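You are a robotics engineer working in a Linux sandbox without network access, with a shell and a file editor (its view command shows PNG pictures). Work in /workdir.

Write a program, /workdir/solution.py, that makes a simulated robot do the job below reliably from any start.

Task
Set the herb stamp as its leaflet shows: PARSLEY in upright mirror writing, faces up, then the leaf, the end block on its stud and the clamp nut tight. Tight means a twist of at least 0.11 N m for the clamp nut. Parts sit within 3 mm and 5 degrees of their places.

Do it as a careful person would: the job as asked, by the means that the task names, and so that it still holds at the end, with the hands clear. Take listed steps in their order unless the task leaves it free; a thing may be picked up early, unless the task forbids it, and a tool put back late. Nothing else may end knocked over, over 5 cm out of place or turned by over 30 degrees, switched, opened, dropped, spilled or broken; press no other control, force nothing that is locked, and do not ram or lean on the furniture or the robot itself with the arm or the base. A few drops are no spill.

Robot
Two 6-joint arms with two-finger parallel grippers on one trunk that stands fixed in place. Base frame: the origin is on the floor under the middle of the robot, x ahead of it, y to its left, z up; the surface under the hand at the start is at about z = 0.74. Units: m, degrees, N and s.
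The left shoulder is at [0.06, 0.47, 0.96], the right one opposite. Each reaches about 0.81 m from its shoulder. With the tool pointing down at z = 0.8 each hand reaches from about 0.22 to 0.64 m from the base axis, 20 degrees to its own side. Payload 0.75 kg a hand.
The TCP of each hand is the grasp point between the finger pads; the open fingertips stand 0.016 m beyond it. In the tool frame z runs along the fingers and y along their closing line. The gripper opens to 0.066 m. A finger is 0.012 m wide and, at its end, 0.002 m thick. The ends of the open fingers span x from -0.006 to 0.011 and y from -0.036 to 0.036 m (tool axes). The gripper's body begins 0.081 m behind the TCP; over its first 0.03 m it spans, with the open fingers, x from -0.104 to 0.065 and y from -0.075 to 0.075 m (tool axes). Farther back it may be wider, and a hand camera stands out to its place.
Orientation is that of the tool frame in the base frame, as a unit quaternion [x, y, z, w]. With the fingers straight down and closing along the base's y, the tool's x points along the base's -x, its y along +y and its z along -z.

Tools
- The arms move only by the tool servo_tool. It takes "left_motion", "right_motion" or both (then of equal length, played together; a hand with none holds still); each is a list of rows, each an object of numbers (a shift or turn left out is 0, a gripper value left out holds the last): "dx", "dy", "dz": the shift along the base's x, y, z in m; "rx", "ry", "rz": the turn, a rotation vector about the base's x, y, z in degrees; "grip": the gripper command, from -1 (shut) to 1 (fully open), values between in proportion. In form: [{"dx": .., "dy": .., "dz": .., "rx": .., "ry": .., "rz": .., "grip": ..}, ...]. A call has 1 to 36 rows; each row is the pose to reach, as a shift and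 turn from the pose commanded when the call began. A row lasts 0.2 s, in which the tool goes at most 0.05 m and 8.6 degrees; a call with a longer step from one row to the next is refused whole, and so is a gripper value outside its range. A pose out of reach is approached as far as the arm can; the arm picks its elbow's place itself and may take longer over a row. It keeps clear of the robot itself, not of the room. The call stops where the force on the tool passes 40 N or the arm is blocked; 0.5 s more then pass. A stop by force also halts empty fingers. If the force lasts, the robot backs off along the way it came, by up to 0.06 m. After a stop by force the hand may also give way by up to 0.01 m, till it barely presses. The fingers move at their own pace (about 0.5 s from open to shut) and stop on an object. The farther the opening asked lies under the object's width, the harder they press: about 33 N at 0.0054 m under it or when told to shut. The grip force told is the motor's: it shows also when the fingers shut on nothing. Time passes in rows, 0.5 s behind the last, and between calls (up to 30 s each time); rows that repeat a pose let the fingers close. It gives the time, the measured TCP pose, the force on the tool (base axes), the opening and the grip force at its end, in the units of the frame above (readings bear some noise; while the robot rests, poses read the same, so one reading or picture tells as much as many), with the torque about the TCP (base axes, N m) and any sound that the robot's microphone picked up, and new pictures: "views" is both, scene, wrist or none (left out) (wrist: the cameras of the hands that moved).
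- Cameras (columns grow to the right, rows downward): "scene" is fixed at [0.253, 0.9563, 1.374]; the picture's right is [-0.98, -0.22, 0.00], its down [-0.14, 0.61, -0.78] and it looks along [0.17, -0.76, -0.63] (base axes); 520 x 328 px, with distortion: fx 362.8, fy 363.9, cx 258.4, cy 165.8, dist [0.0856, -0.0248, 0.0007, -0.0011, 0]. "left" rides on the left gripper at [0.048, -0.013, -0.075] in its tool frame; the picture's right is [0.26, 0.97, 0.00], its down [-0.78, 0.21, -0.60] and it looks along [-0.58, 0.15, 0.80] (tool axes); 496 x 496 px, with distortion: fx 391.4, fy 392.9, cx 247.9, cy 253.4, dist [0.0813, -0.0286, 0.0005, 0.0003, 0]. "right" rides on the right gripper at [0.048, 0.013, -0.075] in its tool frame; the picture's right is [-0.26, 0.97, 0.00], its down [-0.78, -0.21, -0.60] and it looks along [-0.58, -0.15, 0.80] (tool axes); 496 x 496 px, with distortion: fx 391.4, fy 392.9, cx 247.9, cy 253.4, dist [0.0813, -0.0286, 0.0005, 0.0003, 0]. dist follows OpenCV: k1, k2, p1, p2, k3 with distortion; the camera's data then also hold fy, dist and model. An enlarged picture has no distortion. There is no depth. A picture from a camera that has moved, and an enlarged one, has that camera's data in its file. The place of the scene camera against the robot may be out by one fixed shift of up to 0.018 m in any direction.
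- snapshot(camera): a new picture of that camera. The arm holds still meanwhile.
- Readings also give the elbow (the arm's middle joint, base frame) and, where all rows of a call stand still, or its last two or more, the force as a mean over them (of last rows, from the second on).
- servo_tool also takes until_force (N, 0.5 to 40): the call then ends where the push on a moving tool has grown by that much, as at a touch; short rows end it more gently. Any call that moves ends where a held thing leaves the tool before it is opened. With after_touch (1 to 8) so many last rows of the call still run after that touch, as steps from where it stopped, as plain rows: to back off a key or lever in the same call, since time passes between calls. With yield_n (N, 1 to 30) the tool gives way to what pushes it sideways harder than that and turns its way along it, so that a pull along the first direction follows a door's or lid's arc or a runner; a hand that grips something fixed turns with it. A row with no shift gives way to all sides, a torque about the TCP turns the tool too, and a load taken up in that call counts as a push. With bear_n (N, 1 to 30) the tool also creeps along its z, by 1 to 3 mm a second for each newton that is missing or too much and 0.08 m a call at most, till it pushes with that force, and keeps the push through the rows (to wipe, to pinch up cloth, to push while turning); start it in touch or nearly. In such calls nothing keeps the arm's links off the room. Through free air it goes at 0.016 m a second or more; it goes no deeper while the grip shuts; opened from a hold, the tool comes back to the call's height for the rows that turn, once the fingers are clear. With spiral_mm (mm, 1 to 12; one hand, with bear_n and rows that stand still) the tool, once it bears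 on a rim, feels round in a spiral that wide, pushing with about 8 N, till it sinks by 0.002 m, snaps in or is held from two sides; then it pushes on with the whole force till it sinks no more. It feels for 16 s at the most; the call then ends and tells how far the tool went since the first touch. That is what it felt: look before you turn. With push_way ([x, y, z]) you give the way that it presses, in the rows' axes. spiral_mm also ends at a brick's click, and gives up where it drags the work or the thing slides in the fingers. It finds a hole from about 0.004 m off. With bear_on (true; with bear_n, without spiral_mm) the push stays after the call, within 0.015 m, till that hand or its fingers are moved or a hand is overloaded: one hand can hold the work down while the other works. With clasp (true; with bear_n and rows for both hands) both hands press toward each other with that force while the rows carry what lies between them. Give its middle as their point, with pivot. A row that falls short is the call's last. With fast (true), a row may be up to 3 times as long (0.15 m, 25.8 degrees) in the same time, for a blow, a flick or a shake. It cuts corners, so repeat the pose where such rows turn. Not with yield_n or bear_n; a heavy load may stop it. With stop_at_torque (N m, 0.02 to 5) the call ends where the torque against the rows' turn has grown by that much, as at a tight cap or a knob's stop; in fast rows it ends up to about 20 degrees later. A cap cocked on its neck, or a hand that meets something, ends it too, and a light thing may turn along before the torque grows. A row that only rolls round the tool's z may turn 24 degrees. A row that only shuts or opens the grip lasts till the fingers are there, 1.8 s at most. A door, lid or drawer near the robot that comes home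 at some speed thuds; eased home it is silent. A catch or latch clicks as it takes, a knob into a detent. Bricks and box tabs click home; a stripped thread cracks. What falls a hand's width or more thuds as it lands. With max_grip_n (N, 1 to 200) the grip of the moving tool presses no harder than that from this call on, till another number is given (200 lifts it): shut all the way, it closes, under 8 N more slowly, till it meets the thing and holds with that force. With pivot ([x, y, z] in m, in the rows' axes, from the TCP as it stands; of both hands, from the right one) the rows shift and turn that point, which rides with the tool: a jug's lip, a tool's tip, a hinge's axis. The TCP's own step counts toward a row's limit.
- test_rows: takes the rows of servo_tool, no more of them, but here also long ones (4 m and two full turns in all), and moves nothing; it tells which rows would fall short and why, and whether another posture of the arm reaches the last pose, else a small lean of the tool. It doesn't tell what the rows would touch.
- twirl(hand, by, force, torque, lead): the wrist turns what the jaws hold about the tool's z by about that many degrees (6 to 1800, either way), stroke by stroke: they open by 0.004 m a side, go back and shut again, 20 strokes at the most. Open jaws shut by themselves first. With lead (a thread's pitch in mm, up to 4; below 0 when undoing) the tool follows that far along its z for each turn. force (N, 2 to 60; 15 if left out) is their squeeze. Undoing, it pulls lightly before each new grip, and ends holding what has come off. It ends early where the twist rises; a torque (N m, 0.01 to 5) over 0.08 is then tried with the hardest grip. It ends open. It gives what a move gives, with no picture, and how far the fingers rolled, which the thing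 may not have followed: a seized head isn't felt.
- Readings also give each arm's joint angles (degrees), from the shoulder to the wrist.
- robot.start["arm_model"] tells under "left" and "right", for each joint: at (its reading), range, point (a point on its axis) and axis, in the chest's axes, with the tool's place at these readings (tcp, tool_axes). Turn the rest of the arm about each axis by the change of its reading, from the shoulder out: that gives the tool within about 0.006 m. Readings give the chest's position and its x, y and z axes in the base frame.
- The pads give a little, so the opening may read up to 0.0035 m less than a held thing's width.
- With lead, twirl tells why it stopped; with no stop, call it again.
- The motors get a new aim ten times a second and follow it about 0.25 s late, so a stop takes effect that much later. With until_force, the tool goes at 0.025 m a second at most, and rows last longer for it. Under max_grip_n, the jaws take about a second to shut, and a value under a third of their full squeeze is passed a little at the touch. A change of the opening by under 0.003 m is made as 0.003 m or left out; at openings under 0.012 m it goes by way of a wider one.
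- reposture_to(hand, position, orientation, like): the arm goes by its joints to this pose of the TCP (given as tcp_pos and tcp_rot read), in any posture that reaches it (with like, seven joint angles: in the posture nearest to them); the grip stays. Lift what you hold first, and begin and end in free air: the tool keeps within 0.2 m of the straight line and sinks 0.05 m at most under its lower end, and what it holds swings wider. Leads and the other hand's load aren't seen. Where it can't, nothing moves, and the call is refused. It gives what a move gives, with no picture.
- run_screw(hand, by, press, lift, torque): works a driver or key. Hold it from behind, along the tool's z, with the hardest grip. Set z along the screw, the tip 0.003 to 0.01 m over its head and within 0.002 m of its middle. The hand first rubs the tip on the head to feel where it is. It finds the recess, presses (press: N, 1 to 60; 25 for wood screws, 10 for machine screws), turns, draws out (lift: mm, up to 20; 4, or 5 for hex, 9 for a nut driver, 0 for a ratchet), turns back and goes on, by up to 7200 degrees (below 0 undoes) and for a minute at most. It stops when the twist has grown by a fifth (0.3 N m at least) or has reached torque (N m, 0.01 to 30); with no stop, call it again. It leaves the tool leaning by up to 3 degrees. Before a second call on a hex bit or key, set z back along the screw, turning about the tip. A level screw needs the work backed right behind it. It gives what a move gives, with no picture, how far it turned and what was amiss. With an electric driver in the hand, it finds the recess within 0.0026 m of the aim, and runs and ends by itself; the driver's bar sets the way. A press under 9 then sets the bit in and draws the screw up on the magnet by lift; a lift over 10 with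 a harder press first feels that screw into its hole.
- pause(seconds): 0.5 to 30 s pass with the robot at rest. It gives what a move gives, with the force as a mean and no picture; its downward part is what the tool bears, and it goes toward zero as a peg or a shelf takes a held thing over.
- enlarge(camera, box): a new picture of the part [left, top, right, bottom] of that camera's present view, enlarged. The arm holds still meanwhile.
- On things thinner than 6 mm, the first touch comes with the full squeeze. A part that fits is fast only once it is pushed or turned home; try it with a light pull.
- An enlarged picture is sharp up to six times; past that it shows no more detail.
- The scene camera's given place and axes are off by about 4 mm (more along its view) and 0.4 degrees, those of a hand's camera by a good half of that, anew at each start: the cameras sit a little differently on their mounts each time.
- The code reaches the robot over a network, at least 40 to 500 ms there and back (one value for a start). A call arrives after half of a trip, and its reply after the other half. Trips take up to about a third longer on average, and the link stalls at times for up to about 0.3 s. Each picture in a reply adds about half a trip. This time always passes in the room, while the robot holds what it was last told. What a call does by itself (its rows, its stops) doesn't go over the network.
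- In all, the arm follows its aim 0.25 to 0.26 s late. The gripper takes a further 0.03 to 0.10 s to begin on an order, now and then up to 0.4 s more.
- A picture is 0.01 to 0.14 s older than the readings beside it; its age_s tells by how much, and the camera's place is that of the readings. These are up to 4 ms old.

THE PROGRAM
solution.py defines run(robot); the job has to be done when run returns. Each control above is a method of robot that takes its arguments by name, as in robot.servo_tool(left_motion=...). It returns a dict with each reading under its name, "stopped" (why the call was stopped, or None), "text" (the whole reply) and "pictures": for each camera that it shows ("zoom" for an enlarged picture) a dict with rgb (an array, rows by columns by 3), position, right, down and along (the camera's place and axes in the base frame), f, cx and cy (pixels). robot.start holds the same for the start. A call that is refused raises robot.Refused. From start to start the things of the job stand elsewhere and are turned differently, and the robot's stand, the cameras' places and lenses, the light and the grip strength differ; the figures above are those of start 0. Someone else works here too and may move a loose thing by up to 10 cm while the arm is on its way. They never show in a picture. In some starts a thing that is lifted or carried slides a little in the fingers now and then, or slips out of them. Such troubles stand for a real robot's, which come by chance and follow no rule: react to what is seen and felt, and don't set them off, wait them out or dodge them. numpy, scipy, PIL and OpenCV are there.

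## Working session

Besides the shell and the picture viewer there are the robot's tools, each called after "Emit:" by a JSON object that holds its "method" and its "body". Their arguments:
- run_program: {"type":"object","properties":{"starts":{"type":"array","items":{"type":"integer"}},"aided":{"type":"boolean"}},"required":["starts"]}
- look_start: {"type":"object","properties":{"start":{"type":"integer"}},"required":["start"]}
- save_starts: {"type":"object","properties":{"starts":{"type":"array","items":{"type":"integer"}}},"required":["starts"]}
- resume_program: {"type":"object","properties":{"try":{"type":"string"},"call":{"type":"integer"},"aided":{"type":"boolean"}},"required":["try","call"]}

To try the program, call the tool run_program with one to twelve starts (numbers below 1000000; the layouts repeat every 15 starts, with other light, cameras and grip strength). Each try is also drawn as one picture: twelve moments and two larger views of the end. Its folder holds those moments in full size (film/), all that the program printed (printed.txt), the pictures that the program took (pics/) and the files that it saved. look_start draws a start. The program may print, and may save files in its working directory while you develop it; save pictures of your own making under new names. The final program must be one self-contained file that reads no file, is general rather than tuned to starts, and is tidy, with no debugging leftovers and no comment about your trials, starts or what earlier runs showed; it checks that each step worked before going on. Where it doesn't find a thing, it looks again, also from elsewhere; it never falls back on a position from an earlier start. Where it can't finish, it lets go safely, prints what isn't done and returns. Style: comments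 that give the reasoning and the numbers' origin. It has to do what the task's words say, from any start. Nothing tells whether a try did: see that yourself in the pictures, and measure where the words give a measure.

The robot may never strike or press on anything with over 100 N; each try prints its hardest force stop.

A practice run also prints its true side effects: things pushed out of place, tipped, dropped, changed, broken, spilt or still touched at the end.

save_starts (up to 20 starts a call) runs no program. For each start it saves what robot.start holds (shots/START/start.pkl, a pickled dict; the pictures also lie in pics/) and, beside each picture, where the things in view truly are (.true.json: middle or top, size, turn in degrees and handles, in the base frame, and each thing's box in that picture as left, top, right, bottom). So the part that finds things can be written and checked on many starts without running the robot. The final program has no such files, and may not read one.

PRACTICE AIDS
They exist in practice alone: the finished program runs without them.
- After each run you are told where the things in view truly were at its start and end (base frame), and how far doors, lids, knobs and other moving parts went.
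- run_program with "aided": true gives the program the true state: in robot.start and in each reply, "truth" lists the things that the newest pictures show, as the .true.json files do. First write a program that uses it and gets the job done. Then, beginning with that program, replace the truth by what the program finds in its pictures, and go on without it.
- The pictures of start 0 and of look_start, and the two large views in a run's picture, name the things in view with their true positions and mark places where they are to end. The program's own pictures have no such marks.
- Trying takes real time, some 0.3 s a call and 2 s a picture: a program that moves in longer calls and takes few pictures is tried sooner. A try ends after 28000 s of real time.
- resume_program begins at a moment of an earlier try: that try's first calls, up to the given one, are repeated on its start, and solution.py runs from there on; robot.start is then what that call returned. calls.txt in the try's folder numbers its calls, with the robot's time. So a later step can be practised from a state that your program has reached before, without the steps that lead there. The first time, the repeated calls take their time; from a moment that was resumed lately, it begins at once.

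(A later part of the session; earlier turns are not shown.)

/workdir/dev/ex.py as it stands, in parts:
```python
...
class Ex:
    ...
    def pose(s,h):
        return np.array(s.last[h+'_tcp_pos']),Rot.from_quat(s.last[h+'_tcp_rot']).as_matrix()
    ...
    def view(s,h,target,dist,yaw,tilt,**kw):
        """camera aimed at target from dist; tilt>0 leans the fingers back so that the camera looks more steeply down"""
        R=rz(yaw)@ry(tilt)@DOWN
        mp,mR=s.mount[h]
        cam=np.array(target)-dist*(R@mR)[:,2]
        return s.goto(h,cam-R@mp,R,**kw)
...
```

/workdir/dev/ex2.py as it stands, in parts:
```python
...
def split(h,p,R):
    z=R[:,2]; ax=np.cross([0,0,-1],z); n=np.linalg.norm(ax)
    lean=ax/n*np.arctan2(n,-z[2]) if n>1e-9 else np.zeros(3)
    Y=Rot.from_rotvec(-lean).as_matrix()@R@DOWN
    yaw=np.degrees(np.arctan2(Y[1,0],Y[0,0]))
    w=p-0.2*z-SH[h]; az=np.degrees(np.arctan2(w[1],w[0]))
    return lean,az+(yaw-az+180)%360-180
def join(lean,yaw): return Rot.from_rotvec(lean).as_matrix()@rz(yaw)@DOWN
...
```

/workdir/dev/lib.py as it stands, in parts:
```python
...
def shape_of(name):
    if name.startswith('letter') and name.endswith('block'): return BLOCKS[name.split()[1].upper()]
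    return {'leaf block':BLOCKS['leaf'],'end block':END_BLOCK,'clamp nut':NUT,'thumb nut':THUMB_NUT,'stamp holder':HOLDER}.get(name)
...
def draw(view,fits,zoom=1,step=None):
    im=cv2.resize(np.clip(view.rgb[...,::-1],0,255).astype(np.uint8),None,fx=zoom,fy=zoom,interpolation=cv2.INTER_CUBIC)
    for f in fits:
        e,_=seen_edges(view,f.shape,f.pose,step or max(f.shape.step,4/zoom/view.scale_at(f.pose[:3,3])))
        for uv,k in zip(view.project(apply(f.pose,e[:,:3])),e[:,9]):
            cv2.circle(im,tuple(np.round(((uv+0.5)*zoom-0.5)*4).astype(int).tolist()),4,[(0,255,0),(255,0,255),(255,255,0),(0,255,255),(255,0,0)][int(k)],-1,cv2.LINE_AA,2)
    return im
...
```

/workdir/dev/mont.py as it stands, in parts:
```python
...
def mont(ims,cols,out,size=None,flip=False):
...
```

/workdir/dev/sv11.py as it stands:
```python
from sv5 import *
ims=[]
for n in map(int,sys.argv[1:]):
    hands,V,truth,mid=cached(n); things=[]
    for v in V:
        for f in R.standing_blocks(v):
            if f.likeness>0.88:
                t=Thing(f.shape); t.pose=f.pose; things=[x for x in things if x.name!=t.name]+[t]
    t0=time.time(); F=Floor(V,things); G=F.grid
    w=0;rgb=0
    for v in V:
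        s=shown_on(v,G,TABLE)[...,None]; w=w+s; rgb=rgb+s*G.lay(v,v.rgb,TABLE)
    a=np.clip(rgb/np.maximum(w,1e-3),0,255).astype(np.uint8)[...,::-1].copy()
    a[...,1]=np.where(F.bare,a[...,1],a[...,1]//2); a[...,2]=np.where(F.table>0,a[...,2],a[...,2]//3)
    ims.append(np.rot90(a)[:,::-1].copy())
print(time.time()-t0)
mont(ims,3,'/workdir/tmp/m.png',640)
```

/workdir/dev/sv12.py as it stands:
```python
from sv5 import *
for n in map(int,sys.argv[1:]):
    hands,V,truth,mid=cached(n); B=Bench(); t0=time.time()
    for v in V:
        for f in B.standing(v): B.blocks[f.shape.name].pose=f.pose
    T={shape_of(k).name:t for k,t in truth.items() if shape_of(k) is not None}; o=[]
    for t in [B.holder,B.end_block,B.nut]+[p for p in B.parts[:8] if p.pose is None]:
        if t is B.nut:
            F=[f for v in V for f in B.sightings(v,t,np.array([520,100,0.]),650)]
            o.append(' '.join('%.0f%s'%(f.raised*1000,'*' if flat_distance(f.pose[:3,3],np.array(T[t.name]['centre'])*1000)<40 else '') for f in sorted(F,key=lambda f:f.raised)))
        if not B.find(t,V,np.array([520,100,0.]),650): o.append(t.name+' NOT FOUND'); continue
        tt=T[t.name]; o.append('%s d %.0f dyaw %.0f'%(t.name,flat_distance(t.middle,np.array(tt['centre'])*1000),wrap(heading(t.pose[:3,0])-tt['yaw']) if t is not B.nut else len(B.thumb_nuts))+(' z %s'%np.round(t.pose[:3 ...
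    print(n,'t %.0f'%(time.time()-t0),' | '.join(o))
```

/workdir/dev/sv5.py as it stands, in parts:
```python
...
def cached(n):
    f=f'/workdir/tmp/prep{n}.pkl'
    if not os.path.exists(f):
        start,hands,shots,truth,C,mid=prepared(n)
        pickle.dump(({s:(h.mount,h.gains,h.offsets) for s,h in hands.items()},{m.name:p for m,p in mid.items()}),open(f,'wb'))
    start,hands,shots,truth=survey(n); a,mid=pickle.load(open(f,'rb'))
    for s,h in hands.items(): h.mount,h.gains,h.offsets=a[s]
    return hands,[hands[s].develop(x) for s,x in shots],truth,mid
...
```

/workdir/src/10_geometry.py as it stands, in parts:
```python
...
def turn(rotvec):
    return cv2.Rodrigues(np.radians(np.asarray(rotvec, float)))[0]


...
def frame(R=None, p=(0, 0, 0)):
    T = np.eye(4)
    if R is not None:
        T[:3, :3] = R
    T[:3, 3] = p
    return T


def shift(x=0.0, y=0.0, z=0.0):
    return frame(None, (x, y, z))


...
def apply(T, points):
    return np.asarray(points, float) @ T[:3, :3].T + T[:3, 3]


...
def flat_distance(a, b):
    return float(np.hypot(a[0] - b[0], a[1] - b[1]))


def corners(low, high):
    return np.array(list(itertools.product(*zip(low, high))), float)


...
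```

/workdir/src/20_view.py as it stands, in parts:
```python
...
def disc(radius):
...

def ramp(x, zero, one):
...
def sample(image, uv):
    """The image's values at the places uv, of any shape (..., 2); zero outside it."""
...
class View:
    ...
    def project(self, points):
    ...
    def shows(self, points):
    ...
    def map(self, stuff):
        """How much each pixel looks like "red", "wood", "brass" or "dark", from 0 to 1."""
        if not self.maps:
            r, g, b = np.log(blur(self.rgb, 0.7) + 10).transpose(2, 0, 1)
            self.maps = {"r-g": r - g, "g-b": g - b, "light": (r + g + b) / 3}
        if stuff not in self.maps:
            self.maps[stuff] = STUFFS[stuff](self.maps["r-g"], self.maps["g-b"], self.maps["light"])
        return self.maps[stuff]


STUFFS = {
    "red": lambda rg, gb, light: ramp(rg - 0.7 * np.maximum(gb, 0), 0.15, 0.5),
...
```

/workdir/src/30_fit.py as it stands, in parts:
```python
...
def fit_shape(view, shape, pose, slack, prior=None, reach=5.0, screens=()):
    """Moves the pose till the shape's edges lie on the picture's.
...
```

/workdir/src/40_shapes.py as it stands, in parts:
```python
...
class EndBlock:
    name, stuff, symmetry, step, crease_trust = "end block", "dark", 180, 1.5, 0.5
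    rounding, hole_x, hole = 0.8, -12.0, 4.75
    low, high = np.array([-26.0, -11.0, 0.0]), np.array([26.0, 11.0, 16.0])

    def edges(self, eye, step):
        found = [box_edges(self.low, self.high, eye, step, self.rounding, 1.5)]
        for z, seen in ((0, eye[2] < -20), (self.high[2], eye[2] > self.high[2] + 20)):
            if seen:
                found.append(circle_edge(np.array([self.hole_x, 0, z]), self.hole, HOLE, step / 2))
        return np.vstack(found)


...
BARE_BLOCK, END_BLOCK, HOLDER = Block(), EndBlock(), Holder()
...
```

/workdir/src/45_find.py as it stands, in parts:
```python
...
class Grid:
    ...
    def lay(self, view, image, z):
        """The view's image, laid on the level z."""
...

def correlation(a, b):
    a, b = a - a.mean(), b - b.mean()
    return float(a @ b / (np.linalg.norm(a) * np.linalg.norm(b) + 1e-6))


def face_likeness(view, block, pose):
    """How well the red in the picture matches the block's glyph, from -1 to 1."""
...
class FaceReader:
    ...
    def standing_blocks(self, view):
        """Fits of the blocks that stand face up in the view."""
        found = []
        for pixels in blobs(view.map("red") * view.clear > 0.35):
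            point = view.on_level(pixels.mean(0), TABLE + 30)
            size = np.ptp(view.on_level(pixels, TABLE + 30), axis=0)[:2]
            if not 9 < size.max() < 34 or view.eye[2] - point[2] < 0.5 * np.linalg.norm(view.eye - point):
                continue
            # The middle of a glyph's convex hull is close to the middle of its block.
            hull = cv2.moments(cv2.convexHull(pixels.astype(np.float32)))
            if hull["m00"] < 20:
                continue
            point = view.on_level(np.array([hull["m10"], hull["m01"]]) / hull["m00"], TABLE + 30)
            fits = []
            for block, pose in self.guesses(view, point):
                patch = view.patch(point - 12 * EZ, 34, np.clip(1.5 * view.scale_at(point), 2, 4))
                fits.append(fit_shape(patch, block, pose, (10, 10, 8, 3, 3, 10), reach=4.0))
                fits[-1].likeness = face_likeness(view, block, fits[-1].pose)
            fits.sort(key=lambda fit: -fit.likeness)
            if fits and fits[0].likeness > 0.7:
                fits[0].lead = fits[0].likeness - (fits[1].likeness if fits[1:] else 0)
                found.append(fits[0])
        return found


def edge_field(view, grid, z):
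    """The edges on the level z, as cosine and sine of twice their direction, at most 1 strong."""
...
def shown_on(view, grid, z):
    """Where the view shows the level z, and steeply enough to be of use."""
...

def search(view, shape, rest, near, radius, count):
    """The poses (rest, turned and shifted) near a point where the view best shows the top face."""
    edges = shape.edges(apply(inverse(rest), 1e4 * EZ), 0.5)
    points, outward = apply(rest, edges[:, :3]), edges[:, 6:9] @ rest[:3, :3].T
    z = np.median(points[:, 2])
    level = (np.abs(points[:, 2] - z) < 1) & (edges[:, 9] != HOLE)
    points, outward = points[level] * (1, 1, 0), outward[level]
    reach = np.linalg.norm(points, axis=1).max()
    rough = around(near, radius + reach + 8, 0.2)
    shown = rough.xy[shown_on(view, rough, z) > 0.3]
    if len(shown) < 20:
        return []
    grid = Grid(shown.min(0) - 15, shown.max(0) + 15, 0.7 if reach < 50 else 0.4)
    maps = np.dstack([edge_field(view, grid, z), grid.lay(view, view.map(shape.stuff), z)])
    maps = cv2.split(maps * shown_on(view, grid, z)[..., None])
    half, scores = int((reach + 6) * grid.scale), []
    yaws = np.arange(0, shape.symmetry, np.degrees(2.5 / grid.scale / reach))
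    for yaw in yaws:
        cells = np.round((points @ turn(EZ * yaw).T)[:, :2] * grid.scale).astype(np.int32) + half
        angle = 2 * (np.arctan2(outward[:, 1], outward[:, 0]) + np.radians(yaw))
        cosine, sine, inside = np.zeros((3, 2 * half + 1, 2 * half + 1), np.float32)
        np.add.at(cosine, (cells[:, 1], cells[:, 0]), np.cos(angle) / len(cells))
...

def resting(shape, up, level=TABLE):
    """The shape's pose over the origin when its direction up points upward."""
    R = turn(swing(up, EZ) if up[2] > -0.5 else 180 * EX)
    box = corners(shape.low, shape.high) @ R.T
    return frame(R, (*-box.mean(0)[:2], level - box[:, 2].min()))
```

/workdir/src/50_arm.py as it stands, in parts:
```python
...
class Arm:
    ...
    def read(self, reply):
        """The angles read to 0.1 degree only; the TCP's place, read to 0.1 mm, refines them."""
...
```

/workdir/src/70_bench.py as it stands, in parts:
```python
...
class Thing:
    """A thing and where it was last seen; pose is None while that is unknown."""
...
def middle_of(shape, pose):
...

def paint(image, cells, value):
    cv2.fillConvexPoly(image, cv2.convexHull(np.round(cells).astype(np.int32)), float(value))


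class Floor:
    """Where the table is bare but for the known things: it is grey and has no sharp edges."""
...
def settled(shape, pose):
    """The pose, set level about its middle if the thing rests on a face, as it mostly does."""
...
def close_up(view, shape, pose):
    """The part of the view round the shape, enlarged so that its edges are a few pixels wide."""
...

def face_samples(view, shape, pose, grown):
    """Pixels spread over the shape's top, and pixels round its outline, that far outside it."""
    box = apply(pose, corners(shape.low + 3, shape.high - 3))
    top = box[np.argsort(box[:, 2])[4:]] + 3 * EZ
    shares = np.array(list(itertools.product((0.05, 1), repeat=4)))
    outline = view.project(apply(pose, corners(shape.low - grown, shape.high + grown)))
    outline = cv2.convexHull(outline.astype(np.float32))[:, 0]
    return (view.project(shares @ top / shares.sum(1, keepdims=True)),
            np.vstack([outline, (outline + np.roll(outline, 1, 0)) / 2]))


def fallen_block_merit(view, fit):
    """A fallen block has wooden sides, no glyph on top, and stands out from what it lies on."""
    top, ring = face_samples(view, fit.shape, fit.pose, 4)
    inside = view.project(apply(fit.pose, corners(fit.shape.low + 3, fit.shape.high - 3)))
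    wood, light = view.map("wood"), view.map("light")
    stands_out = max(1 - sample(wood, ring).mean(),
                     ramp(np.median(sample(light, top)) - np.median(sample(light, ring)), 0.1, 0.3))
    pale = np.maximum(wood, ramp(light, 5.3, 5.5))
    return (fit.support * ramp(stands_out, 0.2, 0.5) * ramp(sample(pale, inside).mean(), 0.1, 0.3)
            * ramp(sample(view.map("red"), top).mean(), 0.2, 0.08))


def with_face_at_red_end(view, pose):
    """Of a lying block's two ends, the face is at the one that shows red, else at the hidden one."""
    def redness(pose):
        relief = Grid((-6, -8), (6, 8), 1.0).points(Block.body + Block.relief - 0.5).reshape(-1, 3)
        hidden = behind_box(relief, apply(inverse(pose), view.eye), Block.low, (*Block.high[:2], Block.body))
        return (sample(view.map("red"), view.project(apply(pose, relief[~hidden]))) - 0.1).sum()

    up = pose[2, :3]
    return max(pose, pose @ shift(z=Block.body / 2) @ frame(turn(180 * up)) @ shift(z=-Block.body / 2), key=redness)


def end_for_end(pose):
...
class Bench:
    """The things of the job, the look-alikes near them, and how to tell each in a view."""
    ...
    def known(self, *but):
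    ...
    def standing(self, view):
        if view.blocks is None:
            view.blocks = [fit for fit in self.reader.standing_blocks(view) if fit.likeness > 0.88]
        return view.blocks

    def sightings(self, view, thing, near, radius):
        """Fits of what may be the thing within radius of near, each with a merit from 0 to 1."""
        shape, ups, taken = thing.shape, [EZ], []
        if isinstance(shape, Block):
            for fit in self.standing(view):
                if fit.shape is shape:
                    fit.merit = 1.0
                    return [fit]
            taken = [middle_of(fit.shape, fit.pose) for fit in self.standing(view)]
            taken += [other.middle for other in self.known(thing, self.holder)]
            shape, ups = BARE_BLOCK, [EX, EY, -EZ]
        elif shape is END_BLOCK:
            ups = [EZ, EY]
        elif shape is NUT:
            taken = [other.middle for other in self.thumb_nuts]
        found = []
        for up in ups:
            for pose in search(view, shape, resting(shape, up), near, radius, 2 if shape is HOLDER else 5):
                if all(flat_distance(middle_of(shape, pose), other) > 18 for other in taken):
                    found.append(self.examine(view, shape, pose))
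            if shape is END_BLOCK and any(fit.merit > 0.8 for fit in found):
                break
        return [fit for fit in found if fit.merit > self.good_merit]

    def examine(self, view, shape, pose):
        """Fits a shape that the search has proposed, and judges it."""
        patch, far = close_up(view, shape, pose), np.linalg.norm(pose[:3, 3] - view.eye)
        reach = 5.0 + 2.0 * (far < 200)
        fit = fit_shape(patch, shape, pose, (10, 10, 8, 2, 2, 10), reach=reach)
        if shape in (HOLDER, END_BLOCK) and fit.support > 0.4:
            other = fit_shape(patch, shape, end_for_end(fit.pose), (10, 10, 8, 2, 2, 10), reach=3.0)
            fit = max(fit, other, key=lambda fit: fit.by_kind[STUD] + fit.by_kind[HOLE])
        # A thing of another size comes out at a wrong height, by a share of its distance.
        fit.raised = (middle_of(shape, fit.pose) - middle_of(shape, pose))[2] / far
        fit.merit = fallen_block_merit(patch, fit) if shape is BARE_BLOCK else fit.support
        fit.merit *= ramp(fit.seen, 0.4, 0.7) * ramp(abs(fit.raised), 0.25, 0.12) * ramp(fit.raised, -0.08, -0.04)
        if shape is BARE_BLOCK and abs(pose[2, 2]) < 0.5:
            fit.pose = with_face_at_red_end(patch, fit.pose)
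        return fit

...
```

```bash
cd /workdir && python - <<'EOF'
s=open('src/70_bench.py').read()
s=s.replace('''        reach = 5.0 + 2.0 * (far < 200)
        fit = fit_shape(patch, shape, pose, (10, 10, 8, 2, 2, 10), reach=reach)
''','''        slack = (0.1 * far,) * 3 + (2, 2, 10)
        fit = fit_shape(patch, shape, pose, slack, reach=5.0 + 2.0 * (far < 200))
''').replace("end_for_end(fit.pose), (10, 10, 8, 2, 2, 10), reach=3.0)","end_for_end(fit.pose), slack, reach=3.0)")
open('src/70_bench.py','w').write(s)
EOF
cat > dev/sv13.py <<'EOF'
from sv5 import *
ims=[]
for n,name in ((107,'holder'),(115,'L'),(116,'end block')):
    hands,V,truth,mid=cached(n); B=Bench(); B.good_merit=-1
    for v in V:
        for f in B.standing(v): B.blocks[f.shape.name].pose=f.pose
    t=[x for x in [B.holder]+B.parts if x.name==name][0]; tt=[t for k,t in truth.items() if shape_of(k) is not None and shape_of(k).name==name][0]; c=np.array(tt['centre'])*1000
    F=[(f,v) for v in V for f in B.sightings(v,t,c,30 if n!=116 else 650)]
    for f,v in sorted(F,key=lambda x:-x[0].merit-x[0].support)[:4]:
        print(n,'merit %.2f sup %.2f seen %.2f raised %.3f d %.0f'%(f.merit,f.support,f.seen,f.raised,flat_distance(f.pose[:3,3],c)),np.round(f.by_kind,2))
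        ims.append(cv2.resize(draw(close_up(v,f.shape,f.pose),[f],2),(400,400)))
mont(ims,4,'/workdir/tmp/m.png')
EOF
cd dev; python sv13.py
```

```text
107 merit 0.31 sup 0.85 seen 0.51 raised 0.018 d 3 [0.98 0.83 0.   0.   0.69]
107 merit 0.38 sup 0.51 seen 1.00 raised -0.050 d 11 [0.43 0.53 0.   0.   0.69]
107 merit 0.00 sup 0.81 seen 0.32 raised 0.018 d 4 [0.99 0.7  0.   0.   0.78]
107 merit 0.37 sup 0.37 seen 1.00 raised -0.033 d 5 [0.39 0.41 0.   0.   0.17]
115 merit 0.78 sup 0.78 seen 1.00 raised -0.001 d 10 [0.89 0.55 0.   0.   0.  ]
115 merit 0.57 sup 0.57 seen 1.00 raised 0.026 d 5 [0.69 0.33 0.   0.   0.  ]
115 merit 0.56 sup 0.56 seen 1.00 raised 0.046 d 17 [0.68 0.33 0.   0.   0.  ]
115 merit 0.20 sup 0.20 seen 1.00 raised -0.020 d 5 [0.25 0.09 0.   0.   0.  ]
116 merit 0.77 sup 0.77 seen 1.00 raised 0.095 d 415 [0.75 0.81 0.   0.   0.  ]
116 merit 0.66 sup 0.66 seen 1.00 raised 0.019 d 404 [0.71 0.02 0.   0.   0.  ]
116 merit 0.63 sup 0.65 seen 0.69 raised 0.013 d 357 [0.72 0.78 0.   0.41 0.  ]
116 merit 0.63 sup 0.63 seen 1.00 raised 0.092 d 375 [0.66 0.91 0.   0.33 0.  ]
```

View /workdir/tmp/m.png

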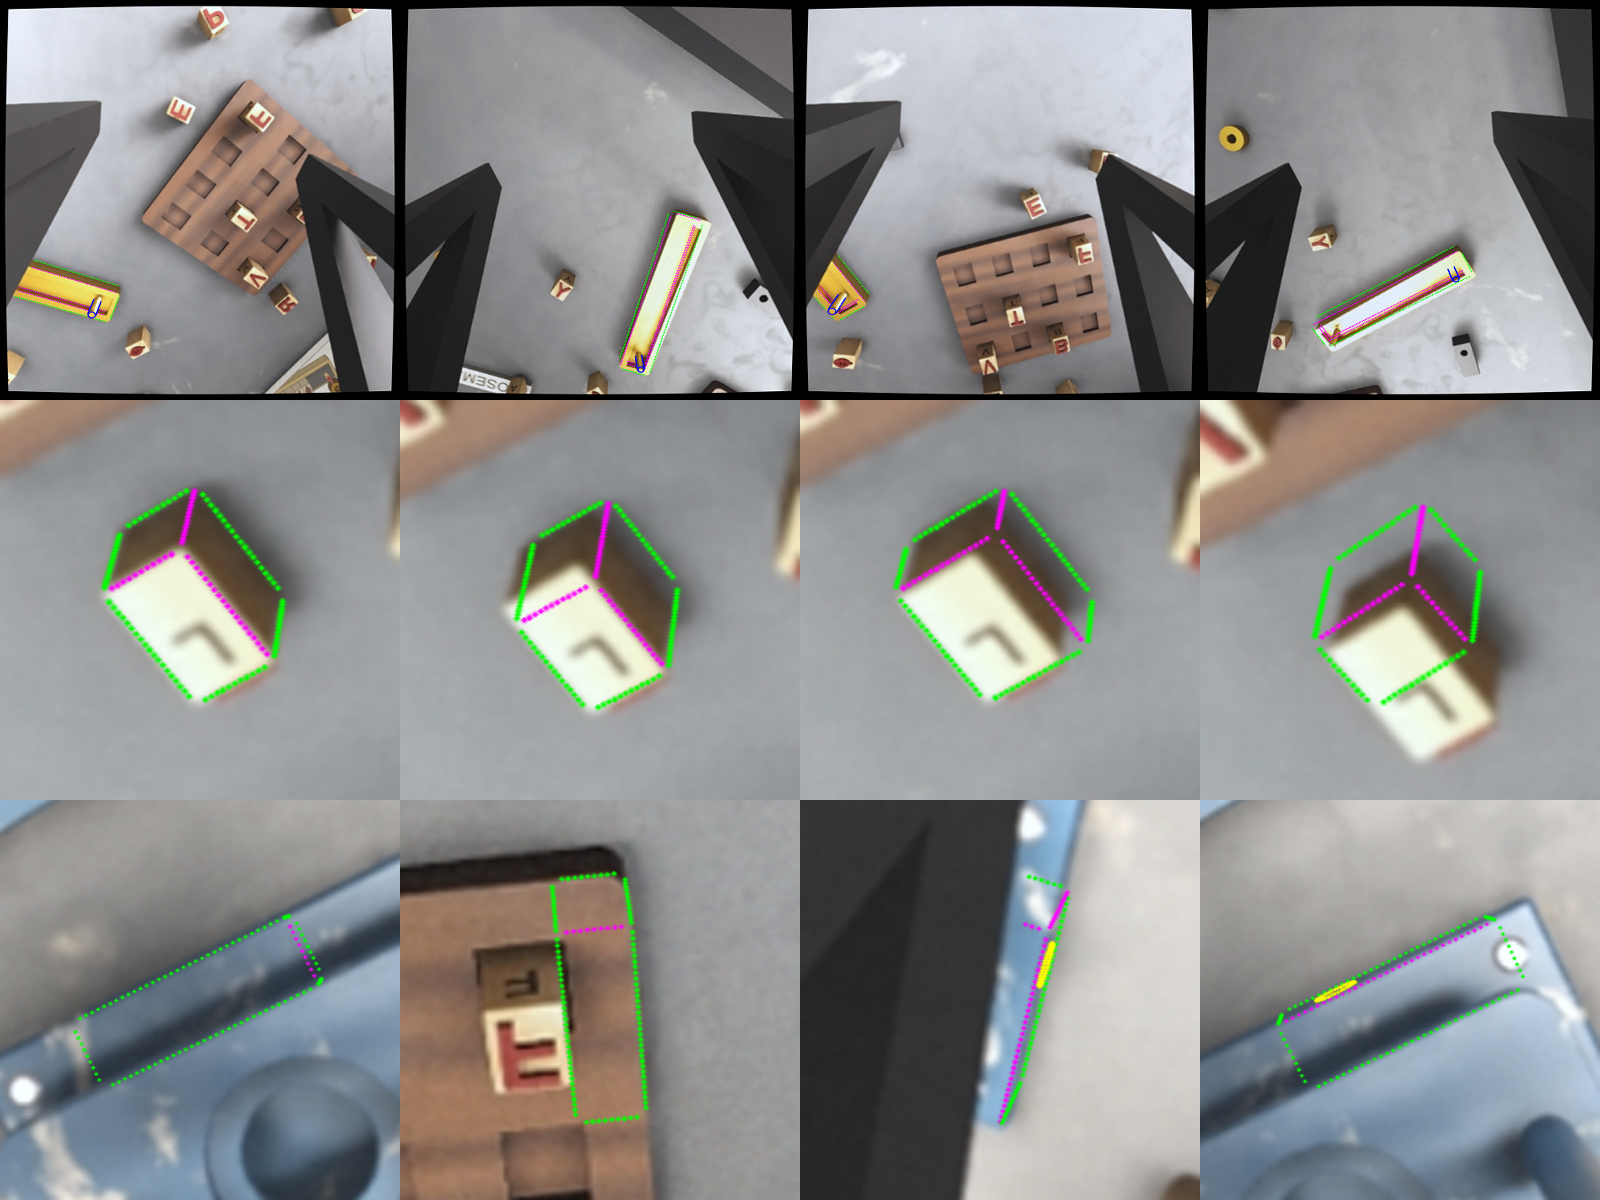

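```bash
cd /workdir && python - <<'EOF'
s=open('src/20_view.py').read()
i=s.index('STUFFS = {')
s=s[:i]+'''# Of the logarithms of red over green, green over blue, and brightness. Wood and brass that face
# a lamp bleach out to white.
STUFFS = {
    "red": lambda rg, gb, light: ramp(rg - 0.7 * np.maximum(gb, 0), 0.15, 0.5),
    "wood": lambda rg, gb, light: np.maximum(ramp(rg + gb, 0.12, 0.4), ramp(light, 5.4, 5.52)),
    "brass": lambda rg, gb, light: np.maximum(ramp(gb, 0.15, 0.6), ramp(light, 5.4, 5.52)),
    "steel": lambda rg, gb, light: ramp(np.abs(rg) + np.abs(gb), 0.25, 0.1) * ramp(light, 5.4, 5.0),
}
'''
s=s.replace('"brass" or "dark"','"brass" or "steel"')
open('src/20_view.py','w').write(s)
s=open('src/40_shapes.py').read()
s=s.replace('"end block", "dark"','"end block", "steel"')
open('src/40_shapes.py','w').write(s)
s=open('src/45_find.py').read()
i=s.index("    maps = np.dstack([edge_field"); j=s.index("def resting(")
s=s[:i]+'''    # The top has its outline's edges, is of the right stuff, and is plain within.
    field = edge_field(view, grid, z)
    fill = 0.4 * (grid.lay(view, view.map(shape.stuff), z) - 1) - 0.4 * np.linalg.norm(field, axis=2)
    maps = cv2.split(np.dstack([field, fill + 0.15]) * shown_on(view, grid, z)[..., None])
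    half, scores = int(reach * grid.scale) + 2, []
    yaws = np.arange(0, shape.symmetry, np.degrees(2.5 / grid.scale / reach))
    for yaw in yaws:
        cells = np.round((points @ turn(EZ * yaw).T)[:, :2] * grid.scale).astype(np.int32) + half
        angle = 2 * (np.arctan2(outward[:, 1], outward[:, 0]) + np.radians(yaw))
        cosine, sine, inside = np.zeros((3, 2 * half + 1, 2 * half + 1), np.float32)
        np.add.at(cosine, (cells[:, 1], cells[:, 0]), np.cos(angle) / len(cells))
        np.add.at(sine, (cells[:, 1], cells[:, 0]), np.sin(angle) / len(cells))
        paint(inside, cells, 1)
        inside = cv2.erode(inside, disc(2))
        scores.append(sum(cv2.filter2D(image, -1, kernel, borderType=cv2.BORDER_CONSTANT)
                          for image, kernel in zip(maps, (cosine, sine, inside / inside.sum()))))
    best, turns, found = np.max(scores, 0), np.argmax(scores, 0), []
    best[np.linalg.norm(grid.xy - near[:2], axis=2) > radius] = 0
    for point in taken:
        best[np.linalg.norm(grid.xy - point[:2], axis=2) < 18] = 0
    while len(found) < count and best.max() > 0.2:
        cell = np.unravel_index(best.argmax(), best.shape)
        found.append(frame(turn(EZ * yaws[turns[cell]]), (*grid.xy[cell], 0)) @ rest)
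        best[np.linalg.norm(grid.xy - grid.xy[cell], axis=2) < 6] = 0
    return found


'''+s[j:]
s=s.replace("def search(view, shape, rest, near, radius, count):","def search(view, shape, rest, near, radius, count, taken=()):")
s=s.replace('''def correlation(a, b):''','''def paint(image, cells, value):
    cv2.fillConvexPoly(image, cv2.convexHull(np.round(cells).astype(np.int32)), float(value))


def correlation(a, b):''')
open('src/45_find.py','w').write(s)
s=open('src/70_bench.py').read()
s=s.replace('''def paint(image, cells, value):
    cv2.fillConvexPoly(image, cv2.convexHull(np.round(cells).astype(np.int32)), float(value))


''','')
s=s.replace('''            for pose in search(view, shape, resting(shape, up), near, radius, 2 if shape is HOLDER else 5):
                if all(flat_distance(middle_of(shape, pose), other) > 18 for other in taken):
                    found.append(self.examine(view, shape, pose))
''','''            for pose in search(view, shape, resting(shape, up), near, radius, 6, taken):
                found.append(self.examine(view, shape, pose))
''')
s=s.replace('''    pale = np.maximum(wood, ramp(light, 5.3, 5.5))
''','').replace("sample(pale, inside)","sample(wood, inside)")
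open('src/70_bench.py','w').write(s)
EOF
cat > dev/sv14.py <<'EOF'
from sv5 import *
ims=[]
for n in map(int,sys.argv[1:]):
    hands,V,truth,mid=cached(n); B=Bench(); B.good_merit=-1; t0=time.time()
    for v in V:
        for f in B.standing(v): B.blocks[f.shape.name].pose=f.pose
    T={shape_of(k).name:t for k,t in truth.items() if shape_of(k) is not None}; o=[]
    for t in [B.holder,B.end_block,B.nut]+[p for p in B.parts[:8] if p.pose is None]:
        c=np.array(T[t.name]['centre'])*1000; line=[]; false=0
        for v in V:
            F=B.sightings(v,t,np.array([520,100,0.]),650)
            good=[(f.merit,k) for k,f in enumerate(F) if flat_distance(middle_of(f.shape,f.pose),c)<40]
            false=max([false]+[f.merit for f in F if flat_distance(middle_of(f.shape,f.pose),c)>=40 and (t is not B.nut or f.raised<0.05)])
            if v.shows(c+corners(t.shape.low,t.shape.high)@turn(EZ*T[t.name]['yaw']).T*0.8).all() and v.eye[2]-c[2]>0.55*np.linalg.norm(v.eye-c): line.append('%.0f/%d'%(100*max(good)[0],max(good)[1]) if good else '--')
        o.append('%s %s F%.0f'%(t.name[:4],' '.join(line),100*false))
    print(n,'t %.0f'%(time.time()-t0),' | '.join(o))
EOF
cd dev; export OMP_NUM_THREADS=1 OPENBLAS_NUM_THREADS=1; (python sv14.py 105 106 107 108 109 110 & python sv14.py 111 112 113 114 115 116; wait)
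```

```text
105 t 37 hold 72/0 F40 | end  93/0 91/1 F83 | clam 85/1 85/0 89/0 88/0 F63
106 t 36 hold 86/4 F29 | end  90/1 94/0 95/0 F63 | clam 78/1 86/0 85/0 87/0 F68
107 t 35 hold 86/0 82/1 F35 | end  -- 87/0 F78 | clam 78/1 86/0 94/1 70/2 F73
108 t 32 hold 83/0 82/2 F29 | end  86/1 87/0 93/1 F56 | clam 90/0 F75
109 t 32 hold 90/0 F41 | end  81/0 89/0 81/0 F65 | clam 81/0 67/0 85/2 F62
110 t 72 hold  F47 | end  85/0 F67 | clam 84/1 86/2 87/2 F66 | L 72/0 90/0 F71
111 t 35 hold 89/0 F42 | end  88/0 96/0 F60 | clam 90/0 89/0 90/0 F68
112 t 60 hold 85/0 F28 | end  91/0 91/4 F64 | clam 78/0 85/0 84/1 F70 | S 80/6 88/6 F56
113 t 35 hold  F34 | end  93/0 92/0 94/0 F62 | clam 90/1 89/0 85/0 87/0 90/0 F70
114 t 39 hold 86/1 89/1 F32 | end  92/0 92/0 F59 | clam 82/2 92/1 72/2 85/0 F68
115 t 75 hold 82/0 F43 | end  73/0 F66 | clam 85/0 77/0 77/0 F64 | L 77/6 F73
116 t 32 hold 87/2 89/2 F24 | end  94/0 F62 | clam 85/0 F28
```

```bash
cd /workdir && python - <<'EOF'
s=open('src/70_bench.py').read()
i=s.index("def face_samples("); j=s.index("def with_face_at_red_end(")
s=s[:i]+'''def colour_merit(view, shape, pose):
    """Whether the shape covers the right stuff. A fallen block must also have no glyph on top,
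    and stand out from what it lies on, as the letter board's pockets are of its size and colour."""
    box = apply(pose, corners(shape.low + 3, shape.high - 3))
    shares = np.array(list(itertools.product((0.05, 1), repeat=4)))
    top = view.project(shares @ box[np.argsort(box[:, 2])[4:]] / shares.sum(1, keepdims=True) + 3 * EZ)
    stuff = view.map(shape.stuff)
    merit = ramp(sample(stuff, np.vstack([top, view.project(box)])).mean(), 0.15, 0.4)
    if shape is not BARE_BLOCK:
        return merit
    ring = view.project(apply(pose, corners(shape.low - 4, shape.high + 4)))
    ring = cv2.convexHull(ring.astype(np.float32))[:, 0]
    lighter = np.median(sample(view.map("light"), top)) - np.median(sample(view.map("light"), ring))
    stands_out = max(ramp(sample(stuff, ring).mean(), 0.8, 0.5), ramp(lighter, 0.1, 0.3))
    return merit * stands_out * ramp(sample(view.map("red"), top).mean(), 0.2, 0.08)


'''+s[j:]
i=s.index("    def sightings(")
s=s[:i]+'''    def sightings(self, view, thing, near, radius, fallen):
        """Fits of what may be the thing within radius of near, each with a merit from 0 to 1."""
        shape, ups = thing.shape, [EZ]
        taken = [other.middle for other in self.thumb_nuts]
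        if isinstance(shape, Block) and not fallen:
            return [fit for fit in self.standing(view) if fit.shape is shape]
        if isinstance(shape, Block):
            taken += [middle_of(fit.shape, fit.pose) for fit in self.standing(view)]
            taken += [other.middle for other in self.known(thing, self.holder)]
            shape, ups = BARE_BLOCK, [EX, EY, -EZ]
        elif fallen:
            ups = [EY] if shape is END_BLOCK else []
        found = [self.examine(view, shape, pose) for up in ups
                 for pose in search(view, shape, resting(shape, up), near, radius, 5, taken)]
        return [fit for fit in found if fit.merit > self.good_merit]

    def examine(self, view, shape, pose):
        """Fits a shape that the search has proposed, and judges it."""
        patch, far = close_up(view, shape, pose), np.linalg.norm(pose[:3, 3] - view.eye)
        slack = (0.1 * far,) * 3 + (2, 2, 10)
        fit = fit_shape(patch, shape, pose, slack, reach=5.0 + 2.0 * (far < 200))
        if shape in (HOLDER, END_BLOCK) and fit.support > 0.4:
            other = fit_shape(patch, shape, end_for_end(fit.pose), slack, reach=3.0)
            fit = max(fit, other, key=lambda fit: fit.by_kind[STUD] + fit.by_kind[HOLE])
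        # A thing of another size comes out at a wrong height, by a share of its distance.
        fit.raised = (middle_of(shape, fit.pose) - middle_of(shape, pose))[2] / far
        fit.merit = (fit.support * colour_merit(patch, shape, fit.pose) * ramp(fit.seen, 0.3, 0.55)
                     * ramp(fit.raised, 0.25, 0.12) * ramp(fit.raised, -0.09, -0.05))
        if shape is BARE_BLOCK and abs(pose[2, 2]) < 0.5:
            fit.pose = with_face_at_red_end(patch, fit.pose)
        return fit

    def find(self, thing, views, near, radius):
        """Sets the thing's pose from the best sighting in the views, and tells if there was one."""
        for fallen in (False, True):
            groups = []
            for view in views:
                for fit in self.sightings(view, thing, near, radius, fallen):
                    fit.view = view
                    group = next((g for g in groups if flat_distance(g[0].pose[:3, 3], fit.pose[:3, 3]) < 28), None)
                    groups.append([fit]) if group is None else group.append(fit)
            if thing is self.nut:
                groups = self.without_thumb_nuts(groups)
            if groups:
                group = max(groups, key=lambda group: max(fit.merit for fit in group)
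                            + 0.03 * len({fit.view for fit in group}))
                pose = max(group, key=lambda fit: fit.merit * (1 + fit.seen)).pose
                thing.pose = shift(*pose[:3, 3]) if thing is self.nut else settled(thing.shape, pose)
                return True
        return False

    def without_thumb_nuts(self, groups):
        """The thumb nuts are 8 % wider and 3 mm taller, so they seem about 9 % nearer."""
        raised = [np.median([fit.raised for fit in group]) for group in groups]
        for group, share in zip(groups, raised):
            if 0.06 < share < 0.13 and len(groups) > 1 and max(fit.merit for fit in group) > 0.74:
                self.note_thumb_nut(group[0].pose)
        return [group for group, share in zip(groups, raised) if share < 0.06]

    def note_thumb_nut(self, pose):
        self.thumb_nuts.append(Thing(THUMB_NUT))
        self.thumb_nuts[-1].pose = shift(*pose[:2, 3], TABLE)
'''
s=s.replace('''            view.blocks = [fit for fit in self.reader.standing_blocks(view) if fit.likeness > 0.88]
''','''            view.blocks = [fit for fit in self.reader.standing_blocks(view) if fit.merit > 0.88]
''')
open('src/70_bench.py','w').write(s)
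s=open('src/45_find.py').read()
s=s.replace('''                fits[-1].likeness = face_likeness(view, block, fits[-1].pose)
            fits.sort(key=lambda fit: -fit.likeness)
            if fits and fits[0].likeness > 0.7:
                fits[0].lead = fits[0].likeness - (fits[1].likeness if fits[1:] else 0)
                found.append(fits[0])
''','''                fits[-1].merit = face_likeness(view, block, fits[-1].pose)
            found += sorted(fits, key=lambda fit: -fit.merit)[:1]
''')
open('src/45_find.py','w').write(s)
EOF
sed -i 's/f.likeness/f.merit/' dev/sv4.py dev/sv11.py
python - <<'EOF'
s=open('/workdir/dev/sv12.py').read()
s=s.replace("B.sightings(v,t,np.array([520,100,0.]),650)]","B.sightings(v,t,np.array([520,100,0.]),650,False)]").replace("'%.0f%s'%(f.raised*1000,","'%.0f/%.0f%s'%(f.raised*1000,f.merit*100,")
s=s.replace("for f in sorted(F,key=lambda f:f.raised)))","for f in sorted(F,key=lambda f:f.raised) if flat_distance(f.pose[:3,3],np.array(T[t.name]['centre'])*1000)>40))")
open('/workdir/dev/sv12.py','w').write(s)
EOF
cd dev; export OMP_NUM_THREADS=1 OPENBLAS_NUM_THREADS=1; (python sv12.py 105 106 107 108 109 110 & python sv12.py 111 112 113 114 115 116; wait)
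```

```text
105 t 23 holder d 5 dyaw 1 | end block d 6 dyaw 2 |  | clamp nut d 3 dyaw 0
106 t 25 holder d 3 dyaw -0 | end block d 3 dyaw -1 | 51/69 56/71 85/68 | clamp nut d 5 dyaw 0
107 t 22 holder d 9 dyaw -1 | end block d 4 dyaw -1 | 25/73 30/71 34/70 41/68 | clamp nut d 2 dyaw 0
108 t 20 holder d 9 dyaw -0 | end block d 3 dyaw 1 | 43/75 59/83 | clamp nut d 5 dyaw 0
109 t 20 holder d 12 dyaw -1 | end block d 8 dyaw -0 | 69/73 | clamp nut d 9 dyaw 0
110 t 46 holder d 5 dyaw -2 | end block d 12 dyaw 1 | 57/70 62/76 80/72 | clamp nut d 8 dyaw 0 | L d 16 dyaw -120 z [-0.8 -0.6 -0. ]
111 t 25 holder d 11 dyaw -1 | end block d 10 dyaw -0 | 28/68 64/77 77/79 91/79 | clamp nut d 10 dyaw 1
112 t 43 holder d 5 dyaw 1 | end block d 2 dyaw -0 | 26/70 28/69 | clamp nut d 2 dyaw 0 | S d 2 dyaw 180 z [-0.9  0.4 -0. ]
113 t 22 holder d 5 dyaw 0 | end block d 10 dyaw 1 | 31/70 | clamp nut d 9 dyaw 0
114 t 27 holder d 5 dyaw -1 | end block d 7 dyaw -1 | 37/68 53/77 57/68 | clamp nut d 7 dyaw 0
115 t 43 holder d 3 dyaw 0 | end block d 3 dyaw 1 |  | clamp nut d 5 dyaw 0 | L d 7 dyaw -179 z [1.  0.1 0. ]
116 t 16 holder d 19 dyaw -1 | end block d 20 dyaw -1 | 82/73 | clamp nut d 12 dyaw 0
```

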